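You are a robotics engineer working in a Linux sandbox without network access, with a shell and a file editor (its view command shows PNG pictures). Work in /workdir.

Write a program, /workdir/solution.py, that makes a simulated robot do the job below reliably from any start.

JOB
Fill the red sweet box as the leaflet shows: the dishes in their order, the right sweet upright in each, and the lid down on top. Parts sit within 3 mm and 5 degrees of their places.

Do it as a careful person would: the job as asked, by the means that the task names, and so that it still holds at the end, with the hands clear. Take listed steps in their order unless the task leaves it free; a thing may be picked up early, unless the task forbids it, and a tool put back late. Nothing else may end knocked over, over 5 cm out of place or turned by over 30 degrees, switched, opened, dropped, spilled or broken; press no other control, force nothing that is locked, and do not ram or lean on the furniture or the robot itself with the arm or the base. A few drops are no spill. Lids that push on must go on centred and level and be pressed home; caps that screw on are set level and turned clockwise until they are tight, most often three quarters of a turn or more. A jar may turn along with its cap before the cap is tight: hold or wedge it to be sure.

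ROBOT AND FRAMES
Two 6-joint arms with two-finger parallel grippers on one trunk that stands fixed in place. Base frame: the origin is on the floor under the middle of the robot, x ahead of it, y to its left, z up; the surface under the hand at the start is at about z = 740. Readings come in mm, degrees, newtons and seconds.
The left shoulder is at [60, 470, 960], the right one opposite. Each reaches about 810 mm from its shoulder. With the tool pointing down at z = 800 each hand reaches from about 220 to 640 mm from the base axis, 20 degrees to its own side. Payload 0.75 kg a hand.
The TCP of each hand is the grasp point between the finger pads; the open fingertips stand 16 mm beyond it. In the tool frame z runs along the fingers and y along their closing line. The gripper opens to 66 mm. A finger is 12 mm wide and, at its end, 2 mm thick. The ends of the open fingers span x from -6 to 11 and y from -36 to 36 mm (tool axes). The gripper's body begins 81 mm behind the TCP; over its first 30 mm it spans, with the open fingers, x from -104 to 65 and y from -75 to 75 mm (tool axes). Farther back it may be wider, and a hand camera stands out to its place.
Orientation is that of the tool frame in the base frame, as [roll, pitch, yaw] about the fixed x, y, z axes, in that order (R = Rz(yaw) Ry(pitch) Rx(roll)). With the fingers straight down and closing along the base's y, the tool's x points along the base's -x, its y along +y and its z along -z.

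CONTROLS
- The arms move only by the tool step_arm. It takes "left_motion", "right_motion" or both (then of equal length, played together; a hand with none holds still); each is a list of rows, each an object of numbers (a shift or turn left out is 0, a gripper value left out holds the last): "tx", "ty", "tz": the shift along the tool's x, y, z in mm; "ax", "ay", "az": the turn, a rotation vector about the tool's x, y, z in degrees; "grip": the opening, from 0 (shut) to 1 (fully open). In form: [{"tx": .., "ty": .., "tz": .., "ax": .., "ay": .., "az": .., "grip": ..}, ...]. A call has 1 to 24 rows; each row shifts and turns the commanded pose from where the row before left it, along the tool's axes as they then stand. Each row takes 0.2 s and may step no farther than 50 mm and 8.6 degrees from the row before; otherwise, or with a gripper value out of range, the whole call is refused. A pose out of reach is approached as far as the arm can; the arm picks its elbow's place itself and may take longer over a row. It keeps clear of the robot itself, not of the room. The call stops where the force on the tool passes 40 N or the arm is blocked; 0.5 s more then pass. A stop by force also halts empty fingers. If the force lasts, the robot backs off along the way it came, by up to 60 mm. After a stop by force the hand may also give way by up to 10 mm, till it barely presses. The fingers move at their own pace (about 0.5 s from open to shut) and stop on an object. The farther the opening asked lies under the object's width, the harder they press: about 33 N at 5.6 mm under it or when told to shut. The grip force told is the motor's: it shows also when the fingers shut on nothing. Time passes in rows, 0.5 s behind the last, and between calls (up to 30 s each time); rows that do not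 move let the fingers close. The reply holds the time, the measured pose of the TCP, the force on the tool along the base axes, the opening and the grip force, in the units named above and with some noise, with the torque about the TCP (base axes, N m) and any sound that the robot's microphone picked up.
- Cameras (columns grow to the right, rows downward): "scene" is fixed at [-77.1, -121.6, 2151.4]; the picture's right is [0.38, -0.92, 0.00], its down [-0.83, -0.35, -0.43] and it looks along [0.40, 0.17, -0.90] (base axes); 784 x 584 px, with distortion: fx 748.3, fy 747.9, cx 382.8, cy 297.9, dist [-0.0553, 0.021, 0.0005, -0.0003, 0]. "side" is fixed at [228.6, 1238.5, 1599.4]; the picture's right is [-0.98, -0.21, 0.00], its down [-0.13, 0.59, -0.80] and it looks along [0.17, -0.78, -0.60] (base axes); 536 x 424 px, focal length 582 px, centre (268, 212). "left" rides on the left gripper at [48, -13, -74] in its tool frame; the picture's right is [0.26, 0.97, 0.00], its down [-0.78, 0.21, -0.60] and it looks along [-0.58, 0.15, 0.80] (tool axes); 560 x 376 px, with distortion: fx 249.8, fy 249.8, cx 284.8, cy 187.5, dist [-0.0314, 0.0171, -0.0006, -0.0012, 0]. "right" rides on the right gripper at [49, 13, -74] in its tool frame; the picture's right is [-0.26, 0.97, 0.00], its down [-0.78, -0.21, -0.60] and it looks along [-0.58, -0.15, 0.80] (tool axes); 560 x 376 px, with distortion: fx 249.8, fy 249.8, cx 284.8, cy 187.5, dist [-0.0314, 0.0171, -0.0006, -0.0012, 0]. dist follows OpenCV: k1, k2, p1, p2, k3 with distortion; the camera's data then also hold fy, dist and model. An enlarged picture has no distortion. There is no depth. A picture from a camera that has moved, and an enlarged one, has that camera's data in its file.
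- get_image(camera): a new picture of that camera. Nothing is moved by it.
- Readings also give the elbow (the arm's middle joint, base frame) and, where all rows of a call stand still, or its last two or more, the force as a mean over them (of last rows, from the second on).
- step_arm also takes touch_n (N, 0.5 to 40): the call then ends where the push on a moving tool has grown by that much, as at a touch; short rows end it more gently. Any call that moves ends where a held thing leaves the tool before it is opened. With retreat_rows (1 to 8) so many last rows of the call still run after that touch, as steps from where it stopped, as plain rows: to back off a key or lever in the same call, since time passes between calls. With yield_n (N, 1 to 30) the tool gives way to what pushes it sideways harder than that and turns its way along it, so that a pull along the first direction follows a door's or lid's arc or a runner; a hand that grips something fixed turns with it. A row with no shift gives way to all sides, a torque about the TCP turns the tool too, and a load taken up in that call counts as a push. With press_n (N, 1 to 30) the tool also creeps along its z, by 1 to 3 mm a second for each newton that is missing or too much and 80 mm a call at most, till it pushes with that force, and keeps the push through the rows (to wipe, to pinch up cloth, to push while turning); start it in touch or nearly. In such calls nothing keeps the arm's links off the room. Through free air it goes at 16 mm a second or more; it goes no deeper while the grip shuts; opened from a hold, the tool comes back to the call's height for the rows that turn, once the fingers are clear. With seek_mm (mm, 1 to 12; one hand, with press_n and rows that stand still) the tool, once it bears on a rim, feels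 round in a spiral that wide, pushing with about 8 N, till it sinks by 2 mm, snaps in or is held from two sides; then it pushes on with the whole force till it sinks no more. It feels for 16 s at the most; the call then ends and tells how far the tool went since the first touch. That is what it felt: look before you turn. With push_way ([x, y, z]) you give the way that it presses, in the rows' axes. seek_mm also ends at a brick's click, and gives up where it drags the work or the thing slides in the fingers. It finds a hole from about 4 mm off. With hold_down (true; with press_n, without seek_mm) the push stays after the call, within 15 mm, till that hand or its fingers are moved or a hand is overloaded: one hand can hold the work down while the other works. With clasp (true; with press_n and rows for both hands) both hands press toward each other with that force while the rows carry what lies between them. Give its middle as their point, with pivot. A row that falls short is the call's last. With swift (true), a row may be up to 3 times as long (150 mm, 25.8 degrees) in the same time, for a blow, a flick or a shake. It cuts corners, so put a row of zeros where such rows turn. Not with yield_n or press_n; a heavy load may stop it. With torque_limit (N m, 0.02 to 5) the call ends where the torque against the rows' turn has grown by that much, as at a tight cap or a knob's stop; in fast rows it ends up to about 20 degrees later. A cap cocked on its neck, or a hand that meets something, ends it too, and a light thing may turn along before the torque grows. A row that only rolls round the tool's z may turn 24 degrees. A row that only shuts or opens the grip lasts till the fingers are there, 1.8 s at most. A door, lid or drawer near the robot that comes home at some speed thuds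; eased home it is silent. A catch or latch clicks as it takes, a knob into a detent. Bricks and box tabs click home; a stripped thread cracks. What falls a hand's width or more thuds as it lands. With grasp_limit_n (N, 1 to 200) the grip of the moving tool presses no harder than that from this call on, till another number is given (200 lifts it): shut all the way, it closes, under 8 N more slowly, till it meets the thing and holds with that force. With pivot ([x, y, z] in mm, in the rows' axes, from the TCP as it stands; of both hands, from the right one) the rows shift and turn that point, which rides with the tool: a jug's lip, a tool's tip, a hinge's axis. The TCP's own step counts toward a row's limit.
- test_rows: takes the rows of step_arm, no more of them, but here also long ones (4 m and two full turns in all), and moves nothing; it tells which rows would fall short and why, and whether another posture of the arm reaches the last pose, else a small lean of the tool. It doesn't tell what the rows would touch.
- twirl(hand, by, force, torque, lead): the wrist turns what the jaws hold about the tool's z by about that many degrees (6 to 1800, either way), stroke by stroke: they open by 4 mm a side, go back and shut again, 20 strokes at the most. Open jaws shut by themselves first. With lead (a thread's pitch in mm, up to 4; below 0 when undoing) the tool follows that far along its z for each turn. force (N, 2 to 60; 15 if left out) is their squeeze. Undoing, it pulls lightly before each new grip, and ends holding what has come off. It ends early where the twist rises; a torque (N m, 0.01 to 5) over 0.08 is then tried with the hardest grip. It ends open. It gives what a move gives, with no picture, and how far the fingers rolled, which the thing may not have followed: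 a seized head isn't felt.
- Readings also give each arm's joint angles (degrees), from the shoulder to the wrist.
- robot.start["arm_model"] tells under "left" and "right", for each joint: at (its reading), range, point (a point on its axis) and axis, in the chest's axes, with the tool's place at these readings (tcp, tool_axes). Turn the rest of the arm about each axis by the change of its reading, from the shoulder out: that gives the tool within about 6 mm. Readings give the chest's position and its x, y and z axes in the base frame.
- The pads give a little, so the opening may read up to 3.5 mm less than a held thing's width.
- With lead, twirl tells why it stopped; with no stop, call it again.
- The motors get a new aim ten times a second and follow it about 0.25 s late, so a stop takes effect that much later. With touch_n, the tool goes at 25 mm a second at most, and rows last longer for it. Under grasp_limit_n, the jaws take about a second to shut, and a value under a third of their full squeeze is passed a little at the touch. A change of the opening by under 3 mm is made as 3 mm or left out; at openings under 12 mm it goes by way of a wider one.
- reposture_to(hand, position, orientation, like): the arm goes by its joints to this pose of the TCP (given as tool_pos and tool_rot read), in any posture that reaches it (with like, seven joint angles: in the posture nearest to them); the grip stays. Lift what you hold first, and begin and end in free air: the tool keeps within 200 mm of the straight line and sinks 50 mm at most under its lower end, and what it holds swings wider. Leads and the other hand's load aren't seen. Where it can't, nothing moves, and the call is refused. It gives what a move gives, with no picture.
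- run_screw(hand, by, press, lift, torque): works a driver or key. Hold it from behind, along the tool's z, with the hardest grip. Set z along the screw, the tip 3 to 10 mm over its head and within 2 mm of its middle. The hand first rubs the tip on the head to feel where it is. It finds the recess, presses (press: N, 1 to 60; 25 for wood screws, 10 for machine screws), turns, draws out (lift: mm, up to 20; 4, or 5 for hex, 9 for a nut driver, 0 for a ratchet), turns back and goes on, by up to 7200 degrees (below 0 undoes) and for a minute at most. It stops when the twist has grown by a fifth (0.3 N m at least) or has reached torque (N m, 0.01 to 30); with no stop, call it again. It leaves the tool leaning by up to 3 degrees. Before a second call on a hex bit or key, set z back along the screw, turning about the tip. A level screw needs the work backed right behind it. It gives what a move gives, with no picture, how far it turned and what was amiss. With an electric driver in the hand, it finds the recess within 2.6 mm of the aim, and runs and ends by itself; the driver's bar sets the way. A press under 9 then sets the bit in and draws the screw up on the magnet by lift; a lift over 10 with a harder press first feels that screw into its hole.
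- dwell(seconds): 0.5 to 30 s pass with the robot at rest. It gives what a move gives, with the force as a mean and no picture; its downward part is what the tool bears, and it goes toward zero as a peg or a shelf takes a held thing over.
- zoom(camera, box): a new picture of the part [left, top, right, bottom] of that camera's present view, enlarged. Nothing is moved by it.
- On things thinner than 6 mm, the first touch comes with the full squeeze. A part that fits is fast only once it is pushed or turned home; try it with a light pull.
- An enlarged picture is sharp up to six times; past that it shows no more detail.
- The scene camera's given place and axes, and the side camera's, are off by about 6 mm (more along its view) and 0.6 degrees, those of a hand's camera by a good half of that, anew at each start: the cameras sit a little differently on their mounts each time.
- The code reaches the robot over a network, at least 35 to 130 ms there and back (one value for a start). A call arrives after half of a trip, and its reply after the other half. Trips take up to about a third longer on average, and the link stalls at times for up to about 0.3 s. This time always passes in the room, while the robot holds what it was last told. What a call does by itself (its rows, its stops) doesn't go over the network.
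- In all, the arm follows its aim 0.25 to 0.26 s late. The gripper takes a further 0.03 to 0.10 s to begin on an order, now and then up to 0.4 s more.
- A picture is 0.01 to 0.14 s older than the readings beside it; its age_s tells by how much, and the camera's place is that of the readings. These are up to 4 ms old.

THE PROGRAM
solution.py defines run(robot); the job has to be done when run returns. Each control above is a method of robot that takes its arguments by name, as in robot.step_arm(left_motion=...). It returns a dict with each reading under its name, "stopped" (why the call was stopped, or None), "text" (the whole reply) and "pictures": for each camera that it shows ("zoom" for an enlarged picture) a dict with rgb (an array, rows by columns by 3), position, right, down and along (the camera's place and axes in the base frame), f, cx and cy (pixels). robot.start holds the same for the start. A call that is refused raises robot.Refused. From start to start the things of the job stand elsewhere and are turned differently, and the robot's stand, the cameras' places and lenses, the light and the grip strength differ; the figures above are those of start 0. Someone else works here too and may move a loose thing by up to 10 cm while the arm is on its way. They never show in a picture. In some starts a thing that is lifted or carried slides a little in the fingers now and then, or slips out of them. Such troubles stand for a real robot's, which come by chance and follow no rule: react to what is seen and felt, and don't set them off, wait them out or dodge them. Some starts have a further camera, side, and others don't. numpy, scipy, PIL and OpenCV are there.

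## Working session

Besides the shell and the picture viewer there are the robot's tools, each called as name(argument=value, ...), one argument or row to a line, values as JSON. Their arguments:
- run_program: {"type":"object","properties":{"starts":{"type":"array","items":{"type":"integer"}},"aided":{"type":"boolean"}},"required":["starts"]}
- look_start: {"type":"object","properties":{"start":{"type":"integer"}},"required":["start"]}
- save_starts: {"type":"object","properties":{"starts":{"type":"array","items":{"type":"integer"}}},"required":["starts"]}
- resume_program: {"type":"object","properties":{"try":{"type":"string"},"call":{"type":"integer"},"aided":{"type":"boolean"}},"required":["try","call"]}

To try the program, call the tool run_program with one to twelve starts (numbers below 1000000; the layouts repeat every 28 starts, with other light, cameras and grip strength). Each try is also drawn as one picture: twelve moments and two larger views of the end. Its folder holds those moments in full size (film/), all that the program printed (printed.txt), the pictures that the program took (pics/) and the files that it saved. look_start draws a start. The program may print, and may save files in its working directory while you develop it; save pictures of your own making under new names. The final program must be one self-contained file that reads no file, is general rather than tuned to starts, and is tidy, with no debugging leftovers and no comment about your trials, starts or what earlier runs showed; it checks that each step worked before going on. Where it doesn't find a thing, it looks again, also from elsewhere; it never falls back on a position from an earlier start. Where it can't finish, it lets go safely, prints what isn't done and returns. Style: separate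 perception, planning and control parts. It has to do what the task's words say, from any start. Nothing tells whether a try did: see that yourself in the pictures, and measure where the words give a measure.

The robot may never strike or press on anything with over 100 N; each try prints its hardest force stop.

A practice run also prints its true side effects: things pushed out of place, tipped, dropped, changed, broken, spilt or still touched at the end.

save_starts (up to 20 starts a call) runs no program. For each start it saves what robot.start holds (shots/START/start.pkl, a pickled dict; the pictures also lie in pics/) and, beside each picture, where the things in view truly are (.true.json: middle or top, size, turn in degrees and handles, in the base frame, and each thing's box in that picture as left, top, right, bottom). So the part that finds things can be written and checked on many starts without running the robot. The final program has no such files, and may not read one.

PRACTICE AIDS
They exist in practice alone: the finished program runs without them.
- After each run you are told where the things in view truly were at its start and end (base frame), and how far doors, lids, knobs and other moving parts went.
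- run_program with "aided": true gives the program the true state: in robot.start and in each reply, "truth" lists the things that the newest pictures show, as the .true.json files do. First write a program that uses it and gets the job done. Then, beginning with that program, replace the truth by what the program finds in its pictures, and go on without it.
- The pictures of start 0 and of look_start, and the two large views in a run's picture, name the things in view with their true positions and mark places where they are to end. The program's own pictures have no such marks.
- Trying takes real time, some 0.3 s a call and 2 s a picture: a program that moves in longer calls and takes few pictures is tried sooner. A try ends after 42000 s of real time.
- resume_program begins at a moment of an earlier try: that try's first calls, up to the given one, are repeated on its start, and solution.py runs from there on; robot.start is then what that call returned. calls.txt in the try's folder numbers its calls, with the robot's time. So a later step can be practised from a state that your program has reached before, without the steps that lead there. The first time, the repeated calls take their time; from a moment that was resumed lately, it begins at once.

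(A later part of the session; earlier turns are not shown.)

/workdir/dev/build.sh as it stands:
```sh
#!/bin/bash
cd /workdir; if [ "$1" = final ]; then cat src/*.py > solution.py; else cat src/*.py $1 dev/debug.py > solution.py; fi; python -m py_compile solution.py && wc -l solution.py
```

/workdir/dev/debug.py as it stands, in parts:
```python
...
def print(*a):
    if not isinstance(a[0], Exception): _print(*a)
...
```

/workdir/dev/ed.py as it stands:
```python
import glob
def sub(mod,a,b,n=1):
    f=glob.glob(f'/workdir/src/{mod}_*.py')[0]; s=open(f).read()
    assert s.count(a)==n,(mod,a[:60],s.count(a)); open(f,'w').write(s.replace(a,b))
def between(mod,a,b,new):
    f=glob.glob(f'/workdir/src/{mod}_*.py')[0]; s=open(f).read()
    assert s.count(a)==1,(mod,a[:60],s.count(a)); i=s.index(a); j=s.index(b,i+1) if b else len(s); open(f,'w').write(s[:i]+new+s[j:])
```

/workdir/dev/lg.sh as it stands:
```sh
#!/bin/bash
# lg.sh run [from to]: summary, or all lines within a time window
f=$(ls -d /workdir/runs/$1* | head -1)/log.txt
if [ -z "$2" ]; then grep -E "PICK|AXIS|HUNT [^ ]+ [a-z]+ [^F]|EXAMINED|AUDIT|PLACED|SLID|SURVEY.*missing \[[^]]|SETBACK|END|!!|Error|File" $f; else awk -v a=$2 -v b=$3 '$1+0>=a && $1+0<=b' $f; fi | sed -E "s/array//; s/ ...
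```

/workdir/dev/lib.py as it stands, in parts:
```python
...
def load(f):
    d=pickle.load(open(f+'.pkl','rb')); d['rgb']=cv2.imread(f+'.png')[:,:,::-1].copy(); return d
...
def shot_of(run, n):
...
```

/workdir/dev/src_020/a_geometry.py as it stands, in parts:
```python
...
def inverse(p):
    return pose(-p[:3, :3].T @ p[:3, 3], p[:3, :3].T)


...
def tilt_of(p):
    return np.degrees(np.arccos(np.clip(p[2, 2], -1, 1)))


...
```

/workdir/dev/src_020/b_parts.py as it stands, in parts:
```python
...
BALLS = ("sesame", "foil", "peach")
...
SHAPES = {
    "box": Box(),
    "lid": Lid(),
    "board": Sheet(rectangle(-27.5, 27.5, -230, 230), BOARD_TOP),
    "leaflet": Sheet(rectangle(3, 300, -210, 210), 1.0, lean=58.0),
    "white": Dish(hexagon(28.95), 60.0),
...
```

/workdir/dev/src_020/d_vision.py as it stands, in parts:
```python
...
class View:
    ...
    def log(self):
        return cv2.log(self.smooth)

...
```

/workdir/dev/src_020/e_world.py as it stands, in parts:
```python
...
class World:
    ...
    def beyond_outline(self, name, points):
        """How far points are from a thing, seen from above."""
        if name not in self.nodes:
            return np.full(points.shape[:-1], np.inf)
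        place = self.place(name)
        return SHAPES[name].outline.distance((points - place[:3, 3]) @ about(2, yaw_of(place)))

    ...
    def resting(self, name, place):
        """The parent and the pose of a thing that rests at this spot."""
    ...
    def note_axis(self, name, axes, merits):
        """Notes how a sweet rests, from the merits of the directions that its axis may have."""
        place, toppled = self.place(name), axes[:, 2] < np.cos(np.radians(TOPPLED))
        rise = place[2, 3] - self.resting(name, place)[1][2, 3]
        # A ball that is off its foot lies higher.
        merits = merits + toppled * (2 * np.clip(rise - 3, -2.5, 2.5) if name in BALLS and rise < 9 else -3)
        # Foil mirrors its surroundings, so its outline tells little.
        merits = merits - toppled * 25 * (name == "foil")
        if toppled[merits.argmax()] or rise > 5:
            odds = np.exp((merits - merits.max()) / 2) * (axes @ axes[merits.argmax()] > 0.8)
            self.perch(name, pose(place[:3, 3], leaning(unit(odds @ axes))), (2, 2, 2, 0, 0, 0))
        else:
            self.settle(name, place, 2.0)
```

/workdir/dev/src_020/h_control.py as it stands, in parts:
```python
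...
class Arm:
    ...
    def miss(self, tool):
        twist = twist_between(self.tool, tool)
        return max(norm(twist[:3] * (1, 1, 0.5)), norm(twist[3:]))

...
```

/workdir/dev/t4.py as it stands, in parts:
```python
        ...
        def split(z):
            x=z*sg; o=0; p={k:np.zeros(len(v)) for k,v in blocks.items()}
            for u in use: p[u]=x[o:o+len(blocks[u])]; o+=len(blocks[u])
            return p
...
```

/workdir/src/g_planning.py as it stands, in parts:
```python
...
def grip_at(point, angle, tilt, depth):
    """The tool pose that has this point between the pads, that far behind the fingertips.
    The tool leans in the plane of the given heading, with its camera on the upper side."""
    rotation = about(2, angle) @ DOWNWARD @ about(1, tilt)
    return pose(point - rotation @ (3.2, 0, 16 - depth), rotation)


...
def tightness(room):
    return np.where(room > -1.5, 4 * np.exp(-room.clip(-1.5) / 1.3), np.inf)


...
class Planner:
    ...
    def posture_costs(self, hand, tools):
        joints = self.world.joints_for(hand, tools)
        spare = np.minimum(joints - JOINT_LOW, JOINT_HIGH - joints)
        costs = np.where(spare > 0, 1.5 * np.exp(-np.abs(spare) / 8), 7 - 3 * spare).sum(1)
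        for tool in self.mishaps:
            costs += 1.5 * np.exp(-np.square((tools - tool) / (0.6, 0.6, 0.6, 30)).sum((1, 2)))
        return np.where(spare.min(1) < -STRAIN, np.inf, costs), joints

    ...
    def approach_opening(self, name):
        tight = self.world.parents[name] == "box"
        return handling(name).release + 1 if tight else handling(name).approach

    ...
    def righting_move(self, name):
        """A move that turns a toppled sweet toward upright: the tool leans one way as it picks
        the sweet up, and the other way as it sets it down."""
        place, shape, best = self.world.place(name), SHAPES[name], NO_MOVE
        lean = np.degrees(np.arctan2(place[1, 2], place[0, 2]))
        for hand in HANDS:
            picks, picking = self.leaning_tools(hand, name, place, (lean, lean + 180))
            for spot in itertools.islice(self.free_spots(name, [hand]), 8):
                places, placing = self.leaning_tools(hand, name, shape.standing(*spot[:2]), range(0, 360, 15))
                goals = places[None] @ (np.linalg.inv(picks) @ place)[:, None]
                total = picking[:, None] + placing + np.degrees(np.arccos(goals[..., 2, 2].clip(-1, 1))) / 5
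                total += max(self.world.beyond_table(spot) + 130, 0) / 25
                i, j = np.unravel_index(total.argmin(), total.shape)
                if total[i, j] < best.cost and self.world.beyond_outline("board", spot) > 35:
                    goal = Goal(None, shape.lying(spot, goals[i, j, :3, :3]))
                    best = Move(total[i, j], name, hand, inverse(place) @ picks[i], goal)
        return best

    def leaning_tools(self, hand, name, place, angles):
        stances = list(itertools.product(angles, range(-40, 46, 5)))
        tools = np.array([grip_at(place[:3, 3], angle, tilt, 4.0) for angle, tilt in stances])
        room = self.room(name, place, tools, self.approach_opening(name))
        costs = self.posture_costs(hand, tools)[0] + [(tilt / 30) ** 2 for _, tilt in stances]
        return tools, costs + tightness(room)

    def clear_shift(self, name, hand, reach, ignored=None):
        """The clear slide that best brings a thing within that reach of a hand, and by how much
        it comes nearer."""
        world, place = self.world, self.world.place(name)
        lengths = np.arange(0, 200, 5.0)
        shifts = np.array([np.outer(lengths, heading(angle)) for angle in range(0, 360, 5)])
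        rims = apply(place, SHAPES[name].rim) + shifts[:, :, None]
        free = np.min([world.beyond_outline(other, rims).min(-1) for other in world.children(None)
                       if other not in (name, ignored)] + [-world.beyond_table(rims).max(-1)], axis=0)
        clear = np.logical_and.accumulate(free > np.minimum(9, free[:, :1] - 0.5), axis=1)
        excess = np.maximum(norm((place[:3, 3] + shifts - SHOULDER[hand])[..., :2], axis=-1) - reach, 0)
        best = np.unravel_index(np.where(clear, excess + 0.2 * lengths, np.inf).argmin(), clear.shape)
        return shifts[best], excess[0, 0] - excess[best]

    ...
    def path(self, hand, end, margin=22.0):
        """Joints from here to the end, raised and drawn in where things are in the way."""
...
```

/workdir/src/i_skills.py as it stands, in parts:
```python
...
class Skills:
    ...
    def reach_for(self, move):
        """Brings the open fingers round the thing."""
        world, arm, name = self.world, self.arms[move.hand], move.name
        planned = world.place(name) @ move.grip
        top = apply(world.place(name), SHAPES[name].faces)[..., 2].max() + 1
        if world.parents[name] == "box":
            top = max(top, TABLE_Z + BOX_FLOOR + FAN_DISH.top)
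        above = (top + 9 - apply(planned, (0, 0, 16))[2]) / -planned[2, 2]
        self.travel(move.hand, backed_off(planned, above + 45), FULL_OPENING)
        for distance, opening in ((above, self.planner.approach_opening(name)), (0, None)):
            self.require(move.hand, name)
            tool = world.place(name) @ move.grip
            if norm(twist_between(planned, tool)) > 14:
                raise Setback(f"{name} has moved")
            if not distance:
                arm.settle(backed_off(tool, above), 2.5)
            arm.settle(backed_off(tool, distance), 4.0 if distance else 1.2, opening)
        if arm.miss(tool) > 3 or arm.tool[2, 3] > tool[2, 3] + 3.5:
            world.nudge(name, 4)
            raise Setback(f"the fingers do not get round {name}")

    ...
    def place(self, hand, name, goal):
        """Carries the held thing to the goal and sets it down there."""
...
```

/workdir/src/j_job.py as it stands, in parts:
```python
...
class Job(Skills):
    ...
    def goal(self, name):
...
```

resume_program(
  try="020_start38",
  call=778,
  aided=true,
)

```text
start 38: the program ran to its end; ended at 1497 s after 326 calls; force stops 0; side effects: none; picture: runs/021_start38/film.png
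truly, at the start (base frame, mm): lacquer sweet box middle [512.0, 103.0, 748.0], turned -90.0 degrees; white centre dish middle [301.0, 288.0, 753.0], turned 101.0 degrees; pink fan dish middle [439.0, 428.0, 753.0], turned -83.0 degrees; yellow fan dish middle [326.0, 414.0, 753.0], turned 177.0 degrees; green fan dish middle [587.0, 320.0, 753.0], turned -77.0 degrees; blue fan dish middle [382.0, 556.0, 753.0], turned -171.0 degrees; orange fan dish middle [421.0, 305.0, 753.0], turned -93.0 degrees; purple fan dish middle [526.0, 530.0, 753.0], turned -94.0 degrees; small mooncake middle [349.0, -192.0, 753.0], turned -159.0 degrees; green tea cake middle [338.0, 212.0, 749.0], turned -35.0 degrees; taro cake middle [361.0, -295.0, 753.0], turned 110.0 degrees; red foil sweet middle [298.0, 151.0, 750.0], turned 107.0 degrees; sesame ball middle [324.0, -135.0, 753.0], turned -131.0 degrees; almond cake middle [513.0, -234.0, 748.0], turned 38.0 degrees; peach bun middle [320.0, -54.0, 754.0], turned -117.0 degrees; sweet box lid middle [662.0, -146.0, 770.0], turned -175.0 degrees
truly, at the end (base frame, mm): lacquer sweet box middle [495.0, 156.0, 748.0], turned -90.0 degrees; white centre dish middle [495.0, 155.0, 758.0], turned 29.0 degrees; pink fan dish middle [557.0, 156.0, 758.0], turned -90.0 degrees; yellow fan dish middle [526.0, 210.0, 758.0], turned -30.0 degrees; green fan dish middle [464.0, 210.0, 758.0], turned 29.0 degrees; blue fan dish middle [433.0, 157.0, 758.0], turned 90.0 degrees; orange fan dish middle [463.0, 103.0, 758.0], turned 150.0 degrees; purple fan dish middle [527.0, 102.0, 758.0], turned -150.0 degrees; small mooncake middle [495.0, 154.0, 758.0], turned -169.0 degrees; green tea cake middle [557.0, 156.0, 758.0], turned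 -36.0 degrees; taro cake middle [526.0, 209.0, 758.0], turned 104.0 degrees; red foil sweet middle [464.0, 210.0, 759.0], turned 128.0 degrees; sesame ball middle [434.0, 156.0, 762.0], turned -86.0 degrees; almond cake middle [465.0, 103.0, 757.0], turned 22.0 degrees; peach bun middle [527.0, 102.0, 763.0], turned -125.0 degrees; sweet box lid middle [495.0, 155.0, 779.0], turned -150.0 degrees
The box is filled and shut.
```

```bash
cd /workdir && dev/lg.sh 021_start38 | grep -v AXIS | cut -c1-170; dev/lg.sh 021_start38 1300 1500 | sed -n '/AUDIT/,/PICK/p' | cut -c1-130; dev/build.sh dev/topple.py
```

```text
1127.8 c60 EXAMINED white [494.2 156.1 745.1] 0 29 TRUE [495, 155, 758] 0 29.0
1138.5 c69 EXAMINED green [463.4 211.3 745.3] 1 29 TRUE [464, 210, 758] 0 29.0
1149.2 c78 EXAMINED yellow [526.8 211.2 745.3] 0 -30 TRUE [527, 210, 758] 0 -30.0
1160.4 c87 EXAMINED pink [557.2 156.8 744.9] 0 -90 TRUE [557, 156, 758] 0 -90.0
1160.4 c87 PICK yellow left tilt 0 cost 3.2 to box at [523.6 213.3 743.9] lean 1 TRUE [527, 210, 758] 0
1181.5 c107 PLACED yellow [-0.8, -0.1, -0.2, 0.3, -0.1], TRUE r=62.3 a=0.1 foot=[745, 771] tilt=0 yaw=0
1194.6 c116 EXAMINED purple [527.1 103.1 745.4] 0 -151 TRUE [527, 102, 758] 0 -150.0
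1205.5 c125 EXAMINED orange [463.7 104.3 745.4] 0 150 TRUE [463, 103, 758] 0 150.0
1216.2 c134 EXAMINED blue [433.1 157.9 745. ] 0 90 TRUE [433, 157, 758] 0 90.0
1323.1 c204 AUDIT True
1349.5 c218 PICK lid right tilt 28 cost 13.1 to [ 422. -138.] at [ 674.3 -178.8 740. ] lean 0 TRUE [676, -180, 770] 0
1383.4 c246 PLACED lid [ 0.3 2.8 8.1 1.1 2.5 60.1]
1388.9 c249 PICK lid left tilt 46 cost 5.4 to box at [ 421.8 -135.8 746.5] lean 3 TRUE [424, -137, 776] 3
1403.2 c259 SETBACK the fingers do not get round lid
1415.2 c267 PICK lid left tilt 38 cost 5.7 to box at [ 421.6 -136. 746.6] lean 3 TRUE [424, -138, 776] 3
1428.0 c276 SETBACK the fingers do not get round lid
1451.3 c292 EXAMINED lid [ 422. -136.2 747.7] 3 60 TRUE [424, -137, 776] 3 -120.0
1451.3 c292 PICK lid left tilt 38 cost 6.9 to box at [ 422. -136.2 747.7] lean 3 TRUE [424, -137, 776] 3
1490.8 c324 PLACED lid [-0.1, -0.5, -0.1, 0.1, 0.2], TRUE r=1.0 a=30.0 foot=[749, 810] tilt=0 yaw=0
1496.8 c326 END real 351 cpu 82
1323.1 c204 AUDIT True
1332.9 c207 line z 56.8 miss [ 1.2 1.3 2.5 0.4 0.3 -0.1] F [0.4, 0.3, 1.6]
1333.7 c208 line z 56.8 miss [ 1.6 1.6 2.3 0.1 -0.4 0.2] F [2.1, -0.1, 3.4]
1334.6 c209 line z 56.8 miss [ 1.5 1.5 2.4 0.5 -0.6 0.1] F [4.8, 2.4, 5.5]
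1335.3 c210 line z 62.2 miss [ 0. 0.7 -3. 0.1 -0.1 0.2] F [0.9, 1, 3.1]
1337.1 c211 line z 40.8 miss [ 5.8 3.3 17.8 0.9 -1.7 0.2] F [-7.5, -4, 10.8]
1341.2 c212 line z 40.8 miss [ 9.1 7.2 20.5 1.7 -2.6 0.5] F [6.1, 2.4, 7]
1342.8 c213 line z 91.3 miss [-2.8 -0. -8.3 -0.4 0.9 0.6] F [0, 0, -3]
1344.0 c214 grip 66.0 {} -> 65.9 0.1
1345.7 c215 line z 114.2 miss [-2.6 -0.7 -6. 0.3 0.9 -0. ] F [3, 2.2, -0.9]
1349.5 c218 PICK lid right tilt 28 cost 13.1 to [ 422. -138.] at [ 674.3 -178.8 740. ] lean 0 TRUE [676, -180, 770] 0
2630 solution.py
```

```bash
cd /workdir && dev/lg.sh 021_start38 1388 1429 | cut -c1-130; dev/lg.sh 021_start38 1451 1468 | cut -c1-130
```

```text
1388.9 c249 PICK lid left tilt 46 cost 5.4 to box at [ 421.8 -135.8 746.5] lean 3 TRUE [424, -137, 776] 3
1396.4 c252 p141 l lid78 board51
1398.3 c253 line z 88.3 miss [ 0.9 -0.8 -0.2 -0.1 0.2 -0.3] F [-2.4, 3.4, 0.3]
1398.3 c254 p142 l lid77 board39
1400.2 c255 line z 59.3 miss [ 1.7 -1.6 0.2 -0.1 -0.1 0.1] F [-3, 4.1, 1.6]
1400.9 c256 line z 59.3 miss [ 0.6 -1.2 0.3 0.1 0.2 -0.3] F [-1.8, 3.7, 0.8]
1401.7 c257 line z 59.3 miss [ 1.1 -1.3 0.5 0.1 0.1 -0.1] F [-0.5, 1.2, 0]
1402.5 c258 line z 59.3 miss [ 2.4 -1.2 0.1 -0. -0.1 0.2] F [2.3, -2.3, -0.4]
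1403.2 c259 line z 59.3 miss [ 2.7 -1.5 -0.1 -0.2 -0.1 0.7] F [3.3, -3, 2.5]
1403.2 c259 SETBACK the fingers do not get round lid
1404.5 c260 grip 40.5 {grasp_limit_n: 3.0} -> 41.0 0.0
1406.1 c261 line z 89.3 miss [ -0.3 2.3 -13.1 1. 0.3 -0. ] F [3.4, -4.7, -1.8]
1407.0 c262 grip 66.0 {} -> 65.9 0.0
1408.8 c263 line z 103.7 miss [-0.3 -0. -6.8 0.2 0.3 -0.3] F [3.1, -4, -1.9]
1415.2 c267 PICK lid left tilt 38 cost 5.7 to box at [ 421.6 -136. 746.6] lean 3 TRUE [424, -138, 776] 3
1421.1 c269 p145 l lid83 board72
1423.0 c270 line z 90.2 miss [ 0.2 -0.9 0. 0.4 0.2 -0. ] F [-3.1, 3.7, 0.6]
1423.0 c271 p146 l lid82 board64
1425.0 c272 line z 60.7 miss [ 1.4 -1.6 0.6 0. 0.2 -0.2] F [-2.8, 5.5, 1.1]
1425.7 c273 line z 60.7 miss [ 2.2 -1.2 0.6 0.3 -0.2 0.1] F [1, -2.1, -0.1]
1426.5 c274 line z 60.7 miss [ 1.2 -2.8 0.2 -0.3 -0. -0.1] F [3.2, -4.1, -0.8]
1427.2 c275 line z 60.7 miss [ 1.1 -3.2 0.2 -0.4 -0. -0.3] F [3.2, -4.3, 0.3]
1428.0 c276 line z 60.7 miss [ 0.9 -3. 0.2 -0.4 -0.1 -0.4] F [3.2, -6.2, -0.9]
1428.0 c276 SETBACK the fingers do not get round lid
1451.3 c291 p153 r box58 lid73 purple64 pink42 leaflet83 board61 peach23 tea45
1451.3 c292 p154 r box72 lid78 board50
1451.3 c292 EXAMINED lid [ 422. -136.2 747.7] 3 60 TRUE [424, -137, 776] 3 -120.0
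1451.3 c292 PICK lid left tilt 38 cost 6.9 to box at [ 422. -136.2 747.7] lean 3 TRUE [424, -137, 776] 3
1462.1 c296 p155 l lid80 board63
1464.1 c297 line z 90.8 miss [ 1.6 -0.3 -0.3 -0. -0.1 0.2] F [-3.3, 3.6, 0.3]
1464.1 c298 p156 l lid80 board48
1466.0 c299 line z 61.5 miss [ 1. -1.8 -0.1 -0. 0.1 0.1] F [-3.7, 6.2, 1.5]
1466.7 c300 line z 61.5 miss [ 0.7 -2. -0.1 -0.1 0.3 0.1] F [2.6, -4, 0.9]
1467.5 c301 line z 61.5 miss [ 0.8 -1.9 -0.2 -0.1 0.1 -0. ] F [3.1, -5.4, 0.6]
```

```bash
cd /workdir/dev && cat > e.py <<'E'
from ed import *
sub('i','if arm.miss(tool) > 3 or','if arm.miss(tool) > 4.2 or')
E
python e.py; cd ..; dev/build.sh dev/topple.py
```

```text
2630 solution.py
```

run_program(
  starts=[30,32,36,41,40,46],
  aided=true,
)

```text
start 30: the program ran to its end; ended at 820 s after 499 calls; force stops 0; side effects: none; picture: runs/022_start30/film.png
truly, at the start (base frame, mm): lacquer sweet box middle [523.0, 72.0, 748.0], turned -89.0 degrees; white centre dish middle [346.0, 203.0, 753.0], turned 175.0 degrees; pink fan dish middle [540.0, 449.0, 753.0], turned -95.0 degrees; yellow fan dish middle [393.0, 307.0, 753.0], turned 50.0 degrees; green fan dish middle [636.0, 310.0, 753.0], turned -122.0 degrees; blue fan dish middle [446.0, 489.0, 753.0], turned -81.0 degrees; orange fan dish middle [514.0, 330.0, 753.0], turned -90.0 degrees; purple fan dish middle [751.0, 467.0, 753.0], turned 0.0 degrees; small mooncake middle [372.0, -179.0, 754.0], turned -15.0 degrees; green tea cake middle [374.0, -261.0, 749.0], turned 78.0 degrees; taro cake middle [309.0, -87.0, 753.0], turned 139.0 degrees; red foil sweet middle [319.0, 77.0, 752.0], turned 12.0 degrees; sesame ball middle [304.0, 13.0, 753.0], turned -62.0 degrees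; almond cake middle [401.0, -423.0, 748.0], turned 71.0 degrees; peach bun middle [302.0, -153.0, 757.0], turned 128.0 degrees; sweet box lid middle [528.0, -203.0, 770.0], turned -98.0 degrees
truly, at the end (base frame, mm): lacquer sweet box middle [503.0, 174.0, 748.0], turned -88.0 degrees; white centre dish middle [346.0, 203.0, 753.0], turned 175.0 degrees; pink fan dish middle [540.0, 449.0, 753.0], turned -95.0 degrees; yellow fan dish middle [393.0, 307.0, 753.0], turned 50.0 degrees; green fan dish middle [470.0, 227.0, 758.0], turned 32.0 degrees; blue fan dish middle [440.0, 172.0, 758.0], turned 92.0 degrees; orange fan dish middle [514.0, 330.0, 753.0], turned -90.0 degrees; purple fan dish middle [536.0, 121.0, 758.0], turned -148.0 degrees; small mooncake middle [372.0, -179.0, 754.0], turned -15.0 degrees; green tea cake middle [374.0, -261.0, 749.0], turned 78.0 degrees; taro cake middle [308.0, -87.0, 753.0], turned 139.0 degrees; red foil sweet middle [425.0, 149.0, 764.0], turned 92.0 degrees; sesame ball middle [441.0, 173.0, 762.0], turned -42.0 degrees; almond cake middle [401.0, -423.0, 748.0], turned 71.0 degrees; peach bun middle [302.0, -153.0, 757.0], turned 128.0 degrees; sweet box lid middle [528.0, -203.0, 770.0], turned -98.0 degrees
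Not in place: foil, peach

start 32: the program ran to its end; ended at 1221 s after 921 calls; force stops 0; side effects: none; picture: runs/022_start32/film.png
truly, at the start (base frame, mm): lacquer sweet box middle [525.0, 29.0, 748.0], turned -90.0 degrees; white centre dish middle [318.0, 106.0, 753.0], turned 101.0 degrees; pink fan dish middle [535.0, 405.0, 753.0], turned 102.0 degrees; yellow fan dish middle [355.0, 225.0, 753.0], turned 96.0 degrees; green fan dish middle [566.0, 217.0, 753.0], turned -89.0 degrees; blue fan dish middle [351.0, 381.0, 753.0], turned -86.0 degrees; orange fan dish middle [475.0, 242.0, 753.0], turned -102.0 degrees; purple fan dish middle [743.0, 273.0, 753.0], turned -108.0 degrees; small mooncake middle [346.0, -469.0, 749.0], turned 16.0 degrees; green tea cake middle [651.0, -143.0, 749.0], turned -8.0 degrees; taro cake middle [336.0, -376.0, 755.0], turned -67.0 degrees; red foil sweet middle [332.0, 3.0, 756.0], turned 21.0 degrees; sesame ball middle [532.0, -212.0, 753.0], turned 140.0 degrees; almond cake middle [373.0, -254.0, 754.0], turned -93.0 degrees; peach bun middle [315.0, -70.0, 757.0], turned 133.0 degrees; sweet box lid middle [525.0, -367.0, 770.0], turned 91.0 degrees
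truly, at the end (base frame, mm): lacquer sweet box middle [492.0, 186.0, 748.0], turned -90.0 degrees; white centre dish middle [318.0, 106.0, 753.0], turned 101.0 degrees; pink fan dish middle [535.0, 405.0, 753.0], turned 102.0 degrees; yellow fan dish middle [355.0, 225.0, 753.0], turned 96.0 degrees; green fan dish middle [462.0, 241.0, 758.0], turned 30.0 degrees; blue fan dish middle [429.0, 187.0, 758.0], turned 90.0 degrees; orange fan dish middle [501.0, 567.0, 753.0], turned -45.0 degrees; purple fan dish middle [522.0, 132.0, 758.0], turned -150.0 degrees; small mooncake middle [346.0, -469.0, 749.0], turned 16.0 degrees; green tea cake middle [651.0, -143.0, 749.0], turned -8.0 degrees; taro cake middle [336.0, -376.0, 755.0], turned -67.0 degrees; red foil sweet middle [460.0, 242.0, 759.0], turned -72.0 degrees; sesame ball middle [429.0, 187.0, 762.0], turned -88.0 degrees; almond cake middle [373.0, -254.0, 754.0], turned -93.0 degrees; peach bun middle [522.0, 133.0, 763.0], turned 113.0 degrees; sweet box lid middle [525.0, -367.0, 770.0], turned 91.0 degrees
The box is filled and shut.

start 36: the program ran to its end; ended at 566 s after 401 calls; force stops 0; side effects: none; picture: runs/022_start36/film.png
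truly, at the start (base frame, mm): lacquer sweet box middle [594.0, 79.0, 748.0], turned -70.0 degrees; white centre dish middle [358.0, 143.0, 753.0], turned -87.0 degrees; pink fan dish middle [453.0, 453.0, 753.0], turned -77.0 degrees; yellow fan dish middle [351.0, 288.0, 753.0], turned -109.0 degrees; green fan dish middle [625.0, 287.0, 753.0], turned -12.0 degrees; blue fan dish middle [348.0, 435.0, 753.0], turned -125.0 degrees; orange fan dish middle [475.0, 288.0, 753.0], turned -45.0 degrees; purple fan dish middle [596.0, 478.0, 753.0], turned 51.0 degrees; small mooncake middle [446.0, -207.0, 754.0], turned -21.0 degrees; green tea cake middle [387.0, 0.0, 752.0], turned 124.0 degrees; taro cake middle [456.0, -55.0, 755.0], turned -81.0 degrees; red foil sweet middle [389.0, 73.0, 756.0], turned 57.0 degrees; sesame ball middle [411.0, -98.0, 755.0], turned -104.0 degrees; almond cake middle [466.0, -354.0, 748.0], turned 16.0 degrees; peach bun middle [419.0, 169.0, 754.0], turned 106.0 degrees; sweet box lid middle [643.0, -221.0, 770.0], turned -78.0 degrees
truly, at the end (base frame, mm): lacquer sweet box middle [551.0, 147.0, 748.0], turned -71.0 degrees; white centre dish middle [358.0, 143.0, 753.0], turned -87.0 degrees; pink fan dish middle [611.0, 166.0, 758.0], turned -71.0 degrees; yellow fan dish middle [351.0, 288.0, 753.0], turned -109.0 degrees; green fan dish middle [504.0, 188.0, 758.0], turned 49.0 degrees; blue fan dish middle [348.0, 435.0, 753.0], turned -125.0 degrees; orange fan dish middle [475.0, 288.0, 753.0], turned -45.0 degrees; purple fan dish middle [598.0, 107.0, 758.0], turned -131.0 degrees; small mooncake middle [446.0, -207.0, 754.0], turned -21.0 degrees; green tea cake middle [563.0, 63.0, 761.0], turned -17.0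 degrees; taro cake middle [456.0, -55.0, 755.0], turned -81.0 degrees; red foil sweet middle [389.0, 73.0, 756.0], turned 57.0 degrees; sesame ball middle [411.0, -98.0, 755.0], turned -104.0 degrees; almond cake middle [466.0, -354.0, 748.0], turned 16.0 degrees; peach bun middle [419.0, 169.0, 754.0], turned 106.0 degrees; sweet box lid middle [643.0, -221.0, 770.0], turned -78.0 degrees
Not in place: tea, foil, peach

start 41: the program ran to its end; ended at 876 s after 598 calls; force stops 0; side effects: none; picture: runs/022_start41/film.png
truly, at the start (base frame, mm): lacquer sweet box middle [513.0, 82.0, 748.0], turned -87.0 degrees; white centre dish middle [308.0, 173.0, 753.0], turned -93.0 degrees; pink fan dish middle [484.0, 442.0, 753.0], turned -103.0 degrees; yellow fan dish middle [329.0, 292.0, 753.0], turned -70.0 degrees; green fan dish middle [539.0, 305.0, 753.0], turned -96.0 degrees; blue fan dish middle [361.0, 433.0, 753.0], turned -45.0 degrees; orange fan dish middle [445.0, 293.0, 753.0], turned -91.0 degrees; purple fan dish middle [647.0, 417.0, 753.0], turned -69.0 degrees; small mooncake middle [361.0, -273.0, 755.0], turned 107.0 degrees; green tea cake middle [303.0, -120.0, 752.0], turned -47.0 degrees; taro cake middle [435.0, -448.0, 749.0], turned 49.0 degrees; red foil sweet middle [292.0, 69.0, 753.0], turned -154.0 degrees; sesame ball middle [365.0, -87.0, 759.0], turned 91.0 degrees; almond cake middle [515.0, -421.0, 748.0], turned -70.0 degrees; peach bun middle [363.0, -214.0, 760.0], turned 168.0 degrees; sweet box lid middle [577.0, -207.0, 770.0], turned -84.0 degrees
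truly, at the end (base frame, mm): lacquer sweet box middle [467.0, 119.0, 748.0], turned -88.0 degrees; white centre dish middle [308.0, 173.0, 753.0], turned -93.0 degrees; pink fan dish middle [484.0, 442.0, 753.0], turned -103.0 degrees; yellow fan dish middle [329.0, 292.0, 753.0], turned -70.0 degrees; green fan dish middle [435.0, 171.0, 758.0], turned 32.0 degrees; blue fan dish middle [361.0, 433.0, 753.0], turned -45.0 degrees; orange fan dish middle [437.0, 64.0, 758.0], turned 152.0 degrees; purple fan dish middle [499.0, 66.0, 758.0], turned -148.0 degrees; small mooncake middle [361.0, -273.0, 755.0], turned 107.0 degrees; green tea cake middle [303.0, -120.0, 752.0], turned -47.0 degrees; taro cake middle [435.0, -448.0, 749.0], turned 49.0 degrees; red foil sweet middle [443.0, 176.0, 759.0], turned -131.0 degrees; sesame ball middle [365.0, -87.0, 759.0], turned 91.0 degrees; almond cake middle [515.0, -421.0, 748.0], turned -70.0 degrees; peach bun middle [363.0, -214.0, 760.0], turned 168.0 degrees; sweet box lid middle [577.0, -207.0, 770.0], turned -84.0 degrees
Not in place: foil, peach, almond

start 40: the program ran to its end; ended at 1633 s after 1402 calls; force stops 0; side effects: sb red sweet on the floor; picture: runs/022_start40/film.png
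truly, at the start (base frame, mm): lacquer sweet box middle [506.0, 48.0, 748.0], turned -68.0 degrees; white centre dish middle [314.0, 143.0, 753.0], turned -79.0 degrees; pink fan dish middle [427.0, 417.0, 753.0], turned -87.0 degrees; yellow fan dish middle [304.0, 277.0, 753.0], turned 166.0 degrees; green fan dish middle [563.0, 276.0, 753.0], turned -44.0 degrees; blue fan dish middle [353.0, 528.0, 753.0], turned 158.0 degrees; orange fan dish middle [427.0, 291.0, 753.0], turned -80.0 degrees; purple fan dish middle [542.0, 485.0, 753.0], turned 68.0 degrees; small mooncake middle [389.0, -225.0, 755.0], turned -78.0 degrees; green tea cake middle [349.0, -34.0, 755.0], turned -78.0 degrees; taro cake middle [391.0, -453.0, 749.0], turned -26.0 degrees; red foil sweet middle [320.0, 16.0, 756.0], turned -74.0 degrees; sesame ball middle [558.0, -463.0, 753.0], turned -21.0 degrees; almond cake middle [412.0, -150.0, 752.0], turned -79.0 degrees; peach bun middle [341.0, -100.0, 760.0], turned 146.0 degrees; sweet box lid middle [582.0, -239.0, 770.0], turned -79.0 degrees
truly, at the end (base frame, mm): 
Not in place: foil, peach

start 46: the program ran to its end; ended at 765 s after 591 calls; force stops 0; side effects: none; picture: runs/022_start46/film.png
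truly, at the start (base frame, mm): lacquer sweet box middle [516.0, 48.0, 748.0], turned -72.0 degrees; white centre dish middle [295.0, 148.0, 753.0], turned -164.0 degrees; pink fan dish middle [434.0, 472.0, 753.0], turned -162.0 degrees; yellow fan dish middle [302.0, 251.0, 753.0], turned -81.0 degrees; green fan dish middle [544.0, 304.0, 753.0], turned 102.0 degrees; blue fan dish middle [295.0, 378.0, 753.0], turned -73.0 degrees; orange fan dish middle [455.0, 247.0, 753.0], turned -65.0 degrees; purple fan dish middle [629.0, 450.0, 753.0], turned 125.0 degrees; small mooncake middle [376.0, -218.0, 755.0], turned -79.0 degrees; green tea cake middle [340.0, -27.0, 755.0], turned -79.0 degrees; taro cake middle [320.0, -90.0, 754.0], turned 162.0 degrees; red foil sweet middle [363.0, 38.0, 754.0], turned 155.0 degrees; sesame ball middle [320.0, -166.0, 753.0], turned 72.0 degrees; almond cake middle [382.0, -374.0, 754.0], turned -125.0 degrees; peach bun middle [406.0, -156.0, 757.0], turned 43.0 degrees; sweet box lid middle [574.0, -217.0, 770.0], turned -74.0 degrees
truly, at the end (base frame, mm): lacquer sweet box middle [455.0, 148.0, 748.0], turned -73.0 degrees; white centre dish middle [295.0, 148.0, 753.0], turned -164.0 degrees; pink fan dish middle [434.0, 472.0, 753.0], turned -162.0 degrees; yellow fan dish middle [302.0, 251.0, 753.0], turned -81.0 degrees; green fan dish middle [410.0, 190.0, 758.0], turned 47.0 degrees; blue fan dish middle [295.0, 378.0, 753.0], turned -73.0 degrees; orange fan dish middle [442.0, 87.0, 758.0], turned 167.0 degrees; purple fan dish middle [500.0, 105.0, 758.0], turned -133.0 degrees; small mooncake middle [376.0, -218.0, 755.0], turned -79.0 degrees; green tea cake middle [339.0, -27.0, 755.0], turned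 -79.0 degrees; taro cake middle [319.0, -90.0, 754.0], turned 162.0 degrees; red foil sweet middle [410.0, 191.0, 759.0], turned 107.0 degrees; sesame ball middle [320.0, -166.0, 753.0], turned 72.0 degrees; almond cake middle [441.0, 87.0, 757.0], turned -85.0 degrees; peach bun middle [501.0, 105.0, 763.0], turned 84.0 degrees; sweet box lid middle [574.0, -217.0, 770.0], turned -74.0 degrees
The box is filled and shut.
```

```bash
cd /workdir; for s in 30 36 41 40; do echo == $s; dev/lg.sh 022_start$s | tac | sed '/INJECTED/q' | tac | head -14 | cut -c1-150; done
```

```text
== 30
 438.2 c321 SETBACK INJECTED DROP
 466.9 c351 AXIS foil rest 581.1 up 585.3 toppled 602.1 best 75 -> 37 TRUE 86
 466.9 c351 SETBACK there is no way to move foil
 496.0 c363 AXIS foil rest 562.3 up 563.5 toppled 584.8 best 75 -> 75 TRUE 86
 496.0 c363 PICK sesame left tilt 0 cost 5.9 to box at [442. 172.1 759.9] lean 0 TRUE [442, 175, 762] 0
 523.9 c387 AXIS sesame rest 638.6 up 639.0 toppled 633.9 best 9 -> 0 TRUE 0
 523.9 c387 PLACED sesame [ 1.5, -0.3, -0.2, 0.1, -0. ], TRUE r=62.0 a=-1.1 foot=[749, 775] tilt=0 yaw=-14
 523.9 c387 SETBACK there is no way to move foil
 544.8 c401 AXIS foil rest 576.5 up 574.5 toppled 576.5 best 75 -> 23 TRUE 90
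 544.8 c401 SETBACK there is no way to move foil
 576.4 c413 AXIS foil rest 566.8 up 568.2 toppled 575.7 best 75 -> 25 TRUE 90
 576.4 c413 SETBACK there is no way to move foil
 609.5 c425 AXIS foil rest 570.5 up 570.5 toppled 577.7 best 75 -> 25 TRUE 90
 609.5 c425 SETBACK there is no way to move foil
== 36
 271.2 c186 SETBACK INJECTED DROP
 280.5 c207 SURVEY p102 missing [tea]
 295.3 c211 HUNT p104 tea [569.9, 52.9, 742.4], 0, 16 TRUE [563, 63, 761] 90 -17.0
 314.5 c223 HUNT p112 tea [561.2, 64.4, 753.4], 0, 16 TRUE [563, 63, 761] 90 -17.0
 314.5 c224 SETBACK tea is not where it was
 321.8 c241 SURVEY p129 missing [tea]
 379.1 c278 SETBACK tea is nowhere to be seen
 384.7 c297 SURVEY p165 missing [tea]
 398.5 c301 HUNT p167 tea [571.6, 58.4, 742.9], 0, 16 TRUE [563, 63, 761] 90 -17.0
 408.9 c308 AXIS tea rest -1.6 up -1.1 toppled 6.7 best 83 -> 85 TRUE 90
 433.1 c322 HUNT p181 tea [566.1, 65.7, 761. ], 85, 0 TRUE [563, 63, 761] 90 -17.0
 438.3 c326 AXIS tea rest 26.8 up 2.3 toppled 29.1 best 83 -> 84 TRUE 90
 438.3 c326 SETBACK there is no way to move tea
 459.9 c338 AXIS tea rest 43.1 up 6.7 toppled 43.4 best 83 -> 84 TRUE 90
== 41
 251.9 c204 SETBACK INJECTED DROP
 276.8 c234 AXIS foil rest 735.9 up 736.3 toppled 739.6 best 136 -> 6 TRUE 118
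 276.8 c234 PICK foil left tilt 0 cost 2.7 to box at [331.6 136.1 756.7] lean 6 TRUE [332, 134, 754] 118
 321.4 c275 AXIS foil rest 518.4 up 524.0 toppled 540.2 best 120 -> 35 TRUE 118
 321.4 c275 PLACED foil [ 4.3, -0.4, 6.6, 35.2, -0. ], TRUE r=60.9 a=-3.5 foot=[741, 785] tilt=118 yaw=-27
 321.4 c275 PICK foil left tilt 42 cost 15.6 to box at [436.7 175.1 764.4] lean 35 TRUE [435, 174, 763] 118
 390.4 c307 AXIS foil rest 735.7 up 741.4 toppled 739.5 best 34 -> 27 TRUE 180
 390.4 c307 PLACED foil [-2.1, -9. , 5.7, 27.1, 0. ], TRUE r=53.0 a=2.8 foot=[749, 769] tilt=180 yaw=24
 390.4 c307 PICK foil left tilt 35 cost 15.6 to box at [436.5 164.5 763.5] lean 27 TRUE [434, 164, 759] 180
 459.1 c340 AXIS foil rest 682.4 up 687.8 toppled 688.7 best 141 -> 34 TRUE 180
 459.1 c340 PLACED foil [ 1.4, -5. , 5.8, 34.1, 0. ], TRUE r=56.6 a=-1.0 foot=[749, 769] tilt=180 yaw=-8
 459.1 c340 PICK foil left tilt 35 cost 13.9 to box at [436.9 169.5 763.6] lean 34 TRUE [435, 169, 759] 180
 522.2 c368 AXIS foil rest 721.7 up 727.3 toppled 725.8 best 34 -> 29 TRUE 180
 522.2 c368 PLACED foil [ 8. , -0.9, 5.9, 28.8, 0. ], TRUE r=61.3 a=-6.9 foot=[749, 769] tilt=180 yaw=-13
== 40
 426.5 c349 SETBACK INJECTED DROP
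 434.2 c370 SURVEY p205 missing [foil]
 465.6 c382 SETBACK foil is not where it was
 472.0 c399 SURVEY p227 missing [foil]
 527.7 c436 SETBACK foil is nowhere to be seen
 533.3 c455 SURVEY p263 missing [foil]
 567.2 c467 SETBACK foil is not where it was
 573.7 c484 SURVEY p285 missing [foil]
 632.0 c521 SETBACK foil is nowhere to be seen
 637.6 c540 SURVEY p321 missing [foil]
 670.4 c552 SETBACK foil is not where it was
 676.9 c569 SURVEY p343 missing [foil]
 734.3 c606 SETBACK foil is nowhere to be seen
 740.2 c625 SURVEY p379 missing [foil]
```

```bash
cd /workdir && for s in 32 46; do echo == $s; dev/lg.sh 022_start$s | grep -E "AXIS|SETBACK" | grep -vE "TRUE 0$" | cut -c1-110; done; dev/lg.sh 022_start36 438 460 | tail -3 | cut -c1-100;  dev/lg.sh 022_start41 260 277 | cut -c1-100 | tail -8; dev/lg.sh 022_start30 490 497 | cut -c1-100 | tail -4
```

```text
== 32
 219.4 c159 SETBACK INJECTED DROP
 260.2 c198 SETBACK INJECTED DROP
 297.9 c237 AXIS sesame rest 824.0 up 824.5 toppled 903.6 best 180 -> 176 TRUE 130
 343.1 c267 AXIS sesame rest 650.1 up 650.3 toppled 672.3 best 96 -> 96 TRUE 96
 460.7 c347 SETBACK INJECTED DROP
 503.5 c387 SETBACK INJECTED DROP
 529.1 c417 AXIS foil rest 744.6 up 746.8 toppled 746.9 best 147 -> 20 TRUE 180
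 580.0 c460 AXIS foil rest 740.1 up 748.5 toppled 745.7 best 34 -> 0 TRUE 180
 619.0 c484 AXIS foil rest 732.5 up 739.4 toppled 735.7 best 34 -> 31 TRUE 180
 719.8 c555 AXIS foil rest 734.0 up 736.6 toppled 737.0 best 141 -> 23 TRUE 180
 762.1 c585 AXIS foil rest 754.6 up 768.8 toppled 769.2 best 152 -> 0 TRUE 180
 783.2 c597 AXIS peach rest 1069.8 up 1069.8 toppled 965.8 best 18 -> 17 TRUE 18
 809.2 c611 SETBACK INJECTED DROP
 854.2 c650 AXIS peach rest -880.0 up -706.5 toppled 82.2 best 139 -> 139 TRUE 135
 888.7 c676 AXIS foil rest 762.0 up 769.4 toppled 770.6 best 159 -> 0 TRUE 180
 932.1 c705 AXIS peach rest -899.2 up -743.4 toppled 61.6 best 136 -> 136 TRUE 135
1005.6 c751 SETBACK INJECTED DROP
1117.0 c845 AXIS foil rest 751.7 up 761.3 toppled 762.3 best 152 -> 25 TRUE 180
1159.7 c876 AXIS foil rest 757.4 up 768.4 toppled 771.0 best 152 -> 0 TRUE 180
1213.8 c919 AXIS foil rest 759.0 up 765.5 toppled 766.7 best 152 -> 0 TRUE 180
== 46
 249.4 c187 AXIS foil rest 779.5 up 785.1 toppled 784.2 best 16 -> 20 TRUE 21
 280.6 c208 SETBACK INJECTED DROP
 305.9 c238 AXIS foil rest 763.6 up 767.2 toppled 766.3 best 30 -> 22 TRUE 22
 321.2 c248 SETBACK INJECTED DROP
 433.8 c347 AXIS peach rest 1027.5 up 1031.4 toppled 937.6 best 16 -> 0 TRUE 17
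 453.3 c358 SETBACK INJECTED DROP
 481.2 c388 AXIS peach rest 1047.2 up 1047.2 toppled 930.7 best 17 -> 17 TRUE 18
 503.4 c398 SETBACK INJECTED DROP
 628.6 c488 SETBACK INJECTED DROP
 681.8 c529 SETBACK INJECTED DROP
 459.9 c338 p192 l box79 tea84
 459.9 c338 AXIS tea rest 43.1 up 6.7 toppled 43.4 best 83 -> 84 TRUE 90
 459.9 c338 SETBACK there is no way to move tea
 268.6 c227 p124 l box62 orange68 green58 yellow64 white47 blue52 board86 foil68
 268.6 c228 p125 l box78 white88 foil71
 272.6 c230 p126 l box66 green69 lid69 orange62 purple56 white59 board57 foil71
 272.6 c231 p127 l box70 white76 board74 foil86
 276.8 c233 p128 l box59 orange56 purple80 white53 board58 foil64
 276.8 c234 p129 l box79 white74 board66 foil70
 276.8 c234 AXIS foil rest 735.9 up 736.3 toppled 739.6 best 136 -> 6 TRUE 118
 276.8 c234 PICK foil left tilt 0 cost 2.7 to box at [331.6 136.1 756.7] lean 6 TRUE [332, 134, 754]
 496.0 c362 p192 l box68 blue64 purple80 white60 board69 foil69 sesame75 taro63 peach65
 496.0 c363 p193 l box84 blue80 foil77 sesame88
 496.0 c363 AXIS foil rest 562.3 up 563.5 toppled 584.8 best 75 -> 75 TRUE 86
 496.0 c363 PICK sesame left tilt 0 cost 5.9 to box at [442. 172.1 759.9] lean 0 TRUE [442, 175, 762
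```

```bash
cd /workdir/dev && cat > t57.py <<'E'
from lib import *
import os,re
R=collections.defaultdict(list)
for r in sorted(glob.glob('/workdir/runs/0[12]*')):
    run=os.path.basename(r)
    if run<'017' or not os.path.exists(r+'/log.txt'): continue
    last=None
    for l in open(r+'/log.txt'):
        w=l.split()
        if len(w)>3 and re.match(r'p\d+$',w[2]): last=int(w[2][1:])
        if len(w)>3 and w[2]=='AXIS' and w[3] in ('foil','sesame'):
            d=pickle.load(open(r+f'/p{last:03d}.pkl','rb')); k=w[3]
            if k not in d['after']: continue
            s=shot_of(run+'/../'+run,last); W=s.world
            cam=W.place(s.camera); p=cam@d['after'][k]; par,rest=W.resting(k,p)
            t=w[-1]; t=int(t) if t!='None' else -1
            R[k,par,'top' if t>42 else 'lean' if t>5 else 'up'].append((round(p[2,3]-rest[2,3],1),round(float(w[9])-float(w[7])),t))
for k,v in sorted(R.items(),key=str):
    v=np.array(v); print(k,len(v),'rise',np.percentile(v[:,0],(0,10,50,90,100)),'dm',np.percentile(v[:,1],(0,10,50,90,100)))
    if k[2]=='top': print('   ',v.tolist())
E
python t57.py
```

```text
('foil', 'box', 'top') 30 rise [-1.9   4.3   5.9   8.61  8.9 ] dm [-4.  -2.   1.  11.5 21. ]
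    [[7.9, 17.0, 86.0], [8.9, 21.0, 86.0], [8.7, 2.0, 90.0], [8.3, 8.0, 90.0], [8.3, 7.0, 90.0], [8.2, 10.0, 90.0], [8.8, 6.0, 90.0], [7.7, 5.0, 90.0], [8.3, 11.0, 90.0], [8.6, 9.0, 90.0], [6.1, 7.0, 90.0], [4.8, -3.0, 180.0], [4.8, -4.0, 180.0], [6.4, 0.0, 180.0], [4.7, 0.0, 180.0], [4.3, 1.0, 180.0], [5.5, 1.0, 180.0], [4.3, 3.0, 180.0], [4.7, 1.0, 180.0], [6.5, 16.0, 118.0], [5.7, -2.0, 180.0], [5.8, 1.0, 180.0], [6.0, -2.0, 180.0], [1.1, 0.0, 180.0], [5.5, -2.0, 180.0], [5.0, 1.0, 180.0], [-1.9, 0.0, 180.0], [5.6, 2.0, 180.0], [5.5, 1.0, 180.0], [6.4, 0.0, 180.0]]
('foil', 'box', 'up') 35 rise [0.   0.24 0.6  1.06 1.4 ] dm [ 7.   7.4  9.  10.  11. ]
('foil', None, 'lean') 12 rise [0.4  0.44 1.45 3.61 7.3 ] dm [-2. -1. -1.  0.  0.]
('foil', None, 'top') 3 rise [7.4  7.44 7.6  7.68 7.7 ] dm [0.  0.  0.  2.4 3. ]
    [[7.6, 0.0, 180.0], [7.4, 0.0, 180.0], [7.7, 3.0, 118.0]]
('foil', None, 'up') 20 rise [0.1  0.67 1.4  1.8  2.3 ] dm [-1.  0.  0.  1.  3.]
('sesame', 'box', 'up') 27 rise [-0.1   0.6   1.3   1.74  2.1 ] dm [-8. -7. -6. -4. -3.]
('sesame', None, 'lean') 1 rise [2.2 2.2 2.2 2.2 2.2] dm [-4. -4. -4. -4. -4.]
('sesame', None, 'top') 3 rise [3.6  3.64 3.8  4.2  4.3 ] dm [15.  16.4 22.  67.6 79. ]
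    [[4.3, 15.0, 102.0], [3.6, 79.0, 130.0], [3.8, 22.0, 96.0]]
('sesame', None, 'up') 27 rise [-7.8  -0.74  0.8   1.86  2.5 ] dm [-5. -5. -3. -2. -1.]
```

```bash
cd /workdir/dev && cat > e.py <<'E'
from ed import *
between('e','        # A ball that is off its foot lies higher.','        if toppled[merits.argmax()]','''        propped = rise > 9.5 or -3 < self.beyond_outline("board", place[:3, 3]) < SHAPES[name].foot + 4
        # A ball that is off its foot lies higher. That counts most for foil, whose colour is mirrored.
        hint = np.clip(rise - 3.2, -2.5, 2.5) if name in BALLS and not propped else -1.5
        merits = merits + toppled * hint * (17 if name == "foil" else 2)
''')
sub('g','''self.leaning_tools(hand, name, place, (lean, lean + 180))''','''self.leaning_tools(hand, name, place, (lean, lean + 180), (4, 0, -4))''')
between('g','    def leaning_tools(','    def clear_shift','''    def leaning_tools(self, hand, name, place, angles, depths=(4,)):
        stances = list(itertools.product(angles, range(-40, 46, 5), depths))
        tools = np.array([grip_at(place[:3, 3], *stance) for stance in stances])
        room = self.room(name, place, tools, self.approach_opening(name))
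        costs = [(tilt / 30) ** 2 + depths[0] - depth for _, tilt, depth in stances]
        return tools, self.posture_costs(hand, tools)[0] + costs + tightness(room)

''')
E
python e.py; cat > t58.py <<'E'
from lib import *
for run,n,k in (('022_start36',193,'tea'),('022_start30',194,'foil')):
    s=shot_of(run,n); W=s.world; P=Planner(W); m=P.righting_move(k); print(run,W.place(k)[:3,2:].T.ravel(),m.cost,m.name and (tilt_of(m.goal.local),inverse(m.grip)[:3,3]))
import os,re
for r in sorted(glob.glob('/workdir/runs/0[12]*')):
    run=os.path.basename(r)
    if run<'017' or not os.path.exists(r+'/log.txt'): continue
    for l in open(r+'/log.txt'):
        w=l.split()
        if len(w)>3 and re.match(r'p\d+$',w[2]): last=int(w[2][1:])
        if len(w)>3 and w[2]=='AXIS' and w[3] in ('foil','sesame'):
            d=pickle.load(open(r+f'/p{last:03d}.pkl','rb')); k=w[3]
            if k not in d['after']: continue
            s=shot_of(run+'/../'+run,last); W=s.world
            cam=W.place(s.camera); p=cam@d['after'][k]; par,rest=W.resting(k,p); rise=p[2,3]-rest[2,3]
            if par is None and (rise>2.2 or w[-1]=='None' or int(w[-1])>42): print(run,k,round(rise,1),'board',W.beyond_outline('board',p[:3,3]).round(1),'dm',round(float(w[9])-float(w[7])),w[-1])
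E
python t58.py
```

```text
022_start36 [  0.25   0.96   0.11 564.95  64.55 761.96] inf None
022_start30 [  0.96   0.04   0.26 422.92 148.47 766.58] 27.514648049343087 (np.float64(54.860007004254435), array([ 3.2,  0. , 20. ]))
019_start14 sesame 2.5 board -2.4 dm -2 0
019_start19 sesame 4.3 board 67.2 dm 15 102
020_start36 sesame 2.2 board 13.0 dm -4 14
020_start36 foil 2.3 board -7.8 dm 3 0
022_start30 foil 3.8 board 15.9 dm 0 9
022_start32 sesame 3.6 board 228.9 dm 79 130
022_start32 sesame 3.8 board 33.2 dm 22 96
022_start32 foil 7.6 board 25.6 dm 0 180
022_start41 foil 7.4 board 15.5 dm 0 180
022_start41 foil 7.7 board 26.6 dm 3 118
022_start46 foil 7.3 board 36.7 dm -1 22
```

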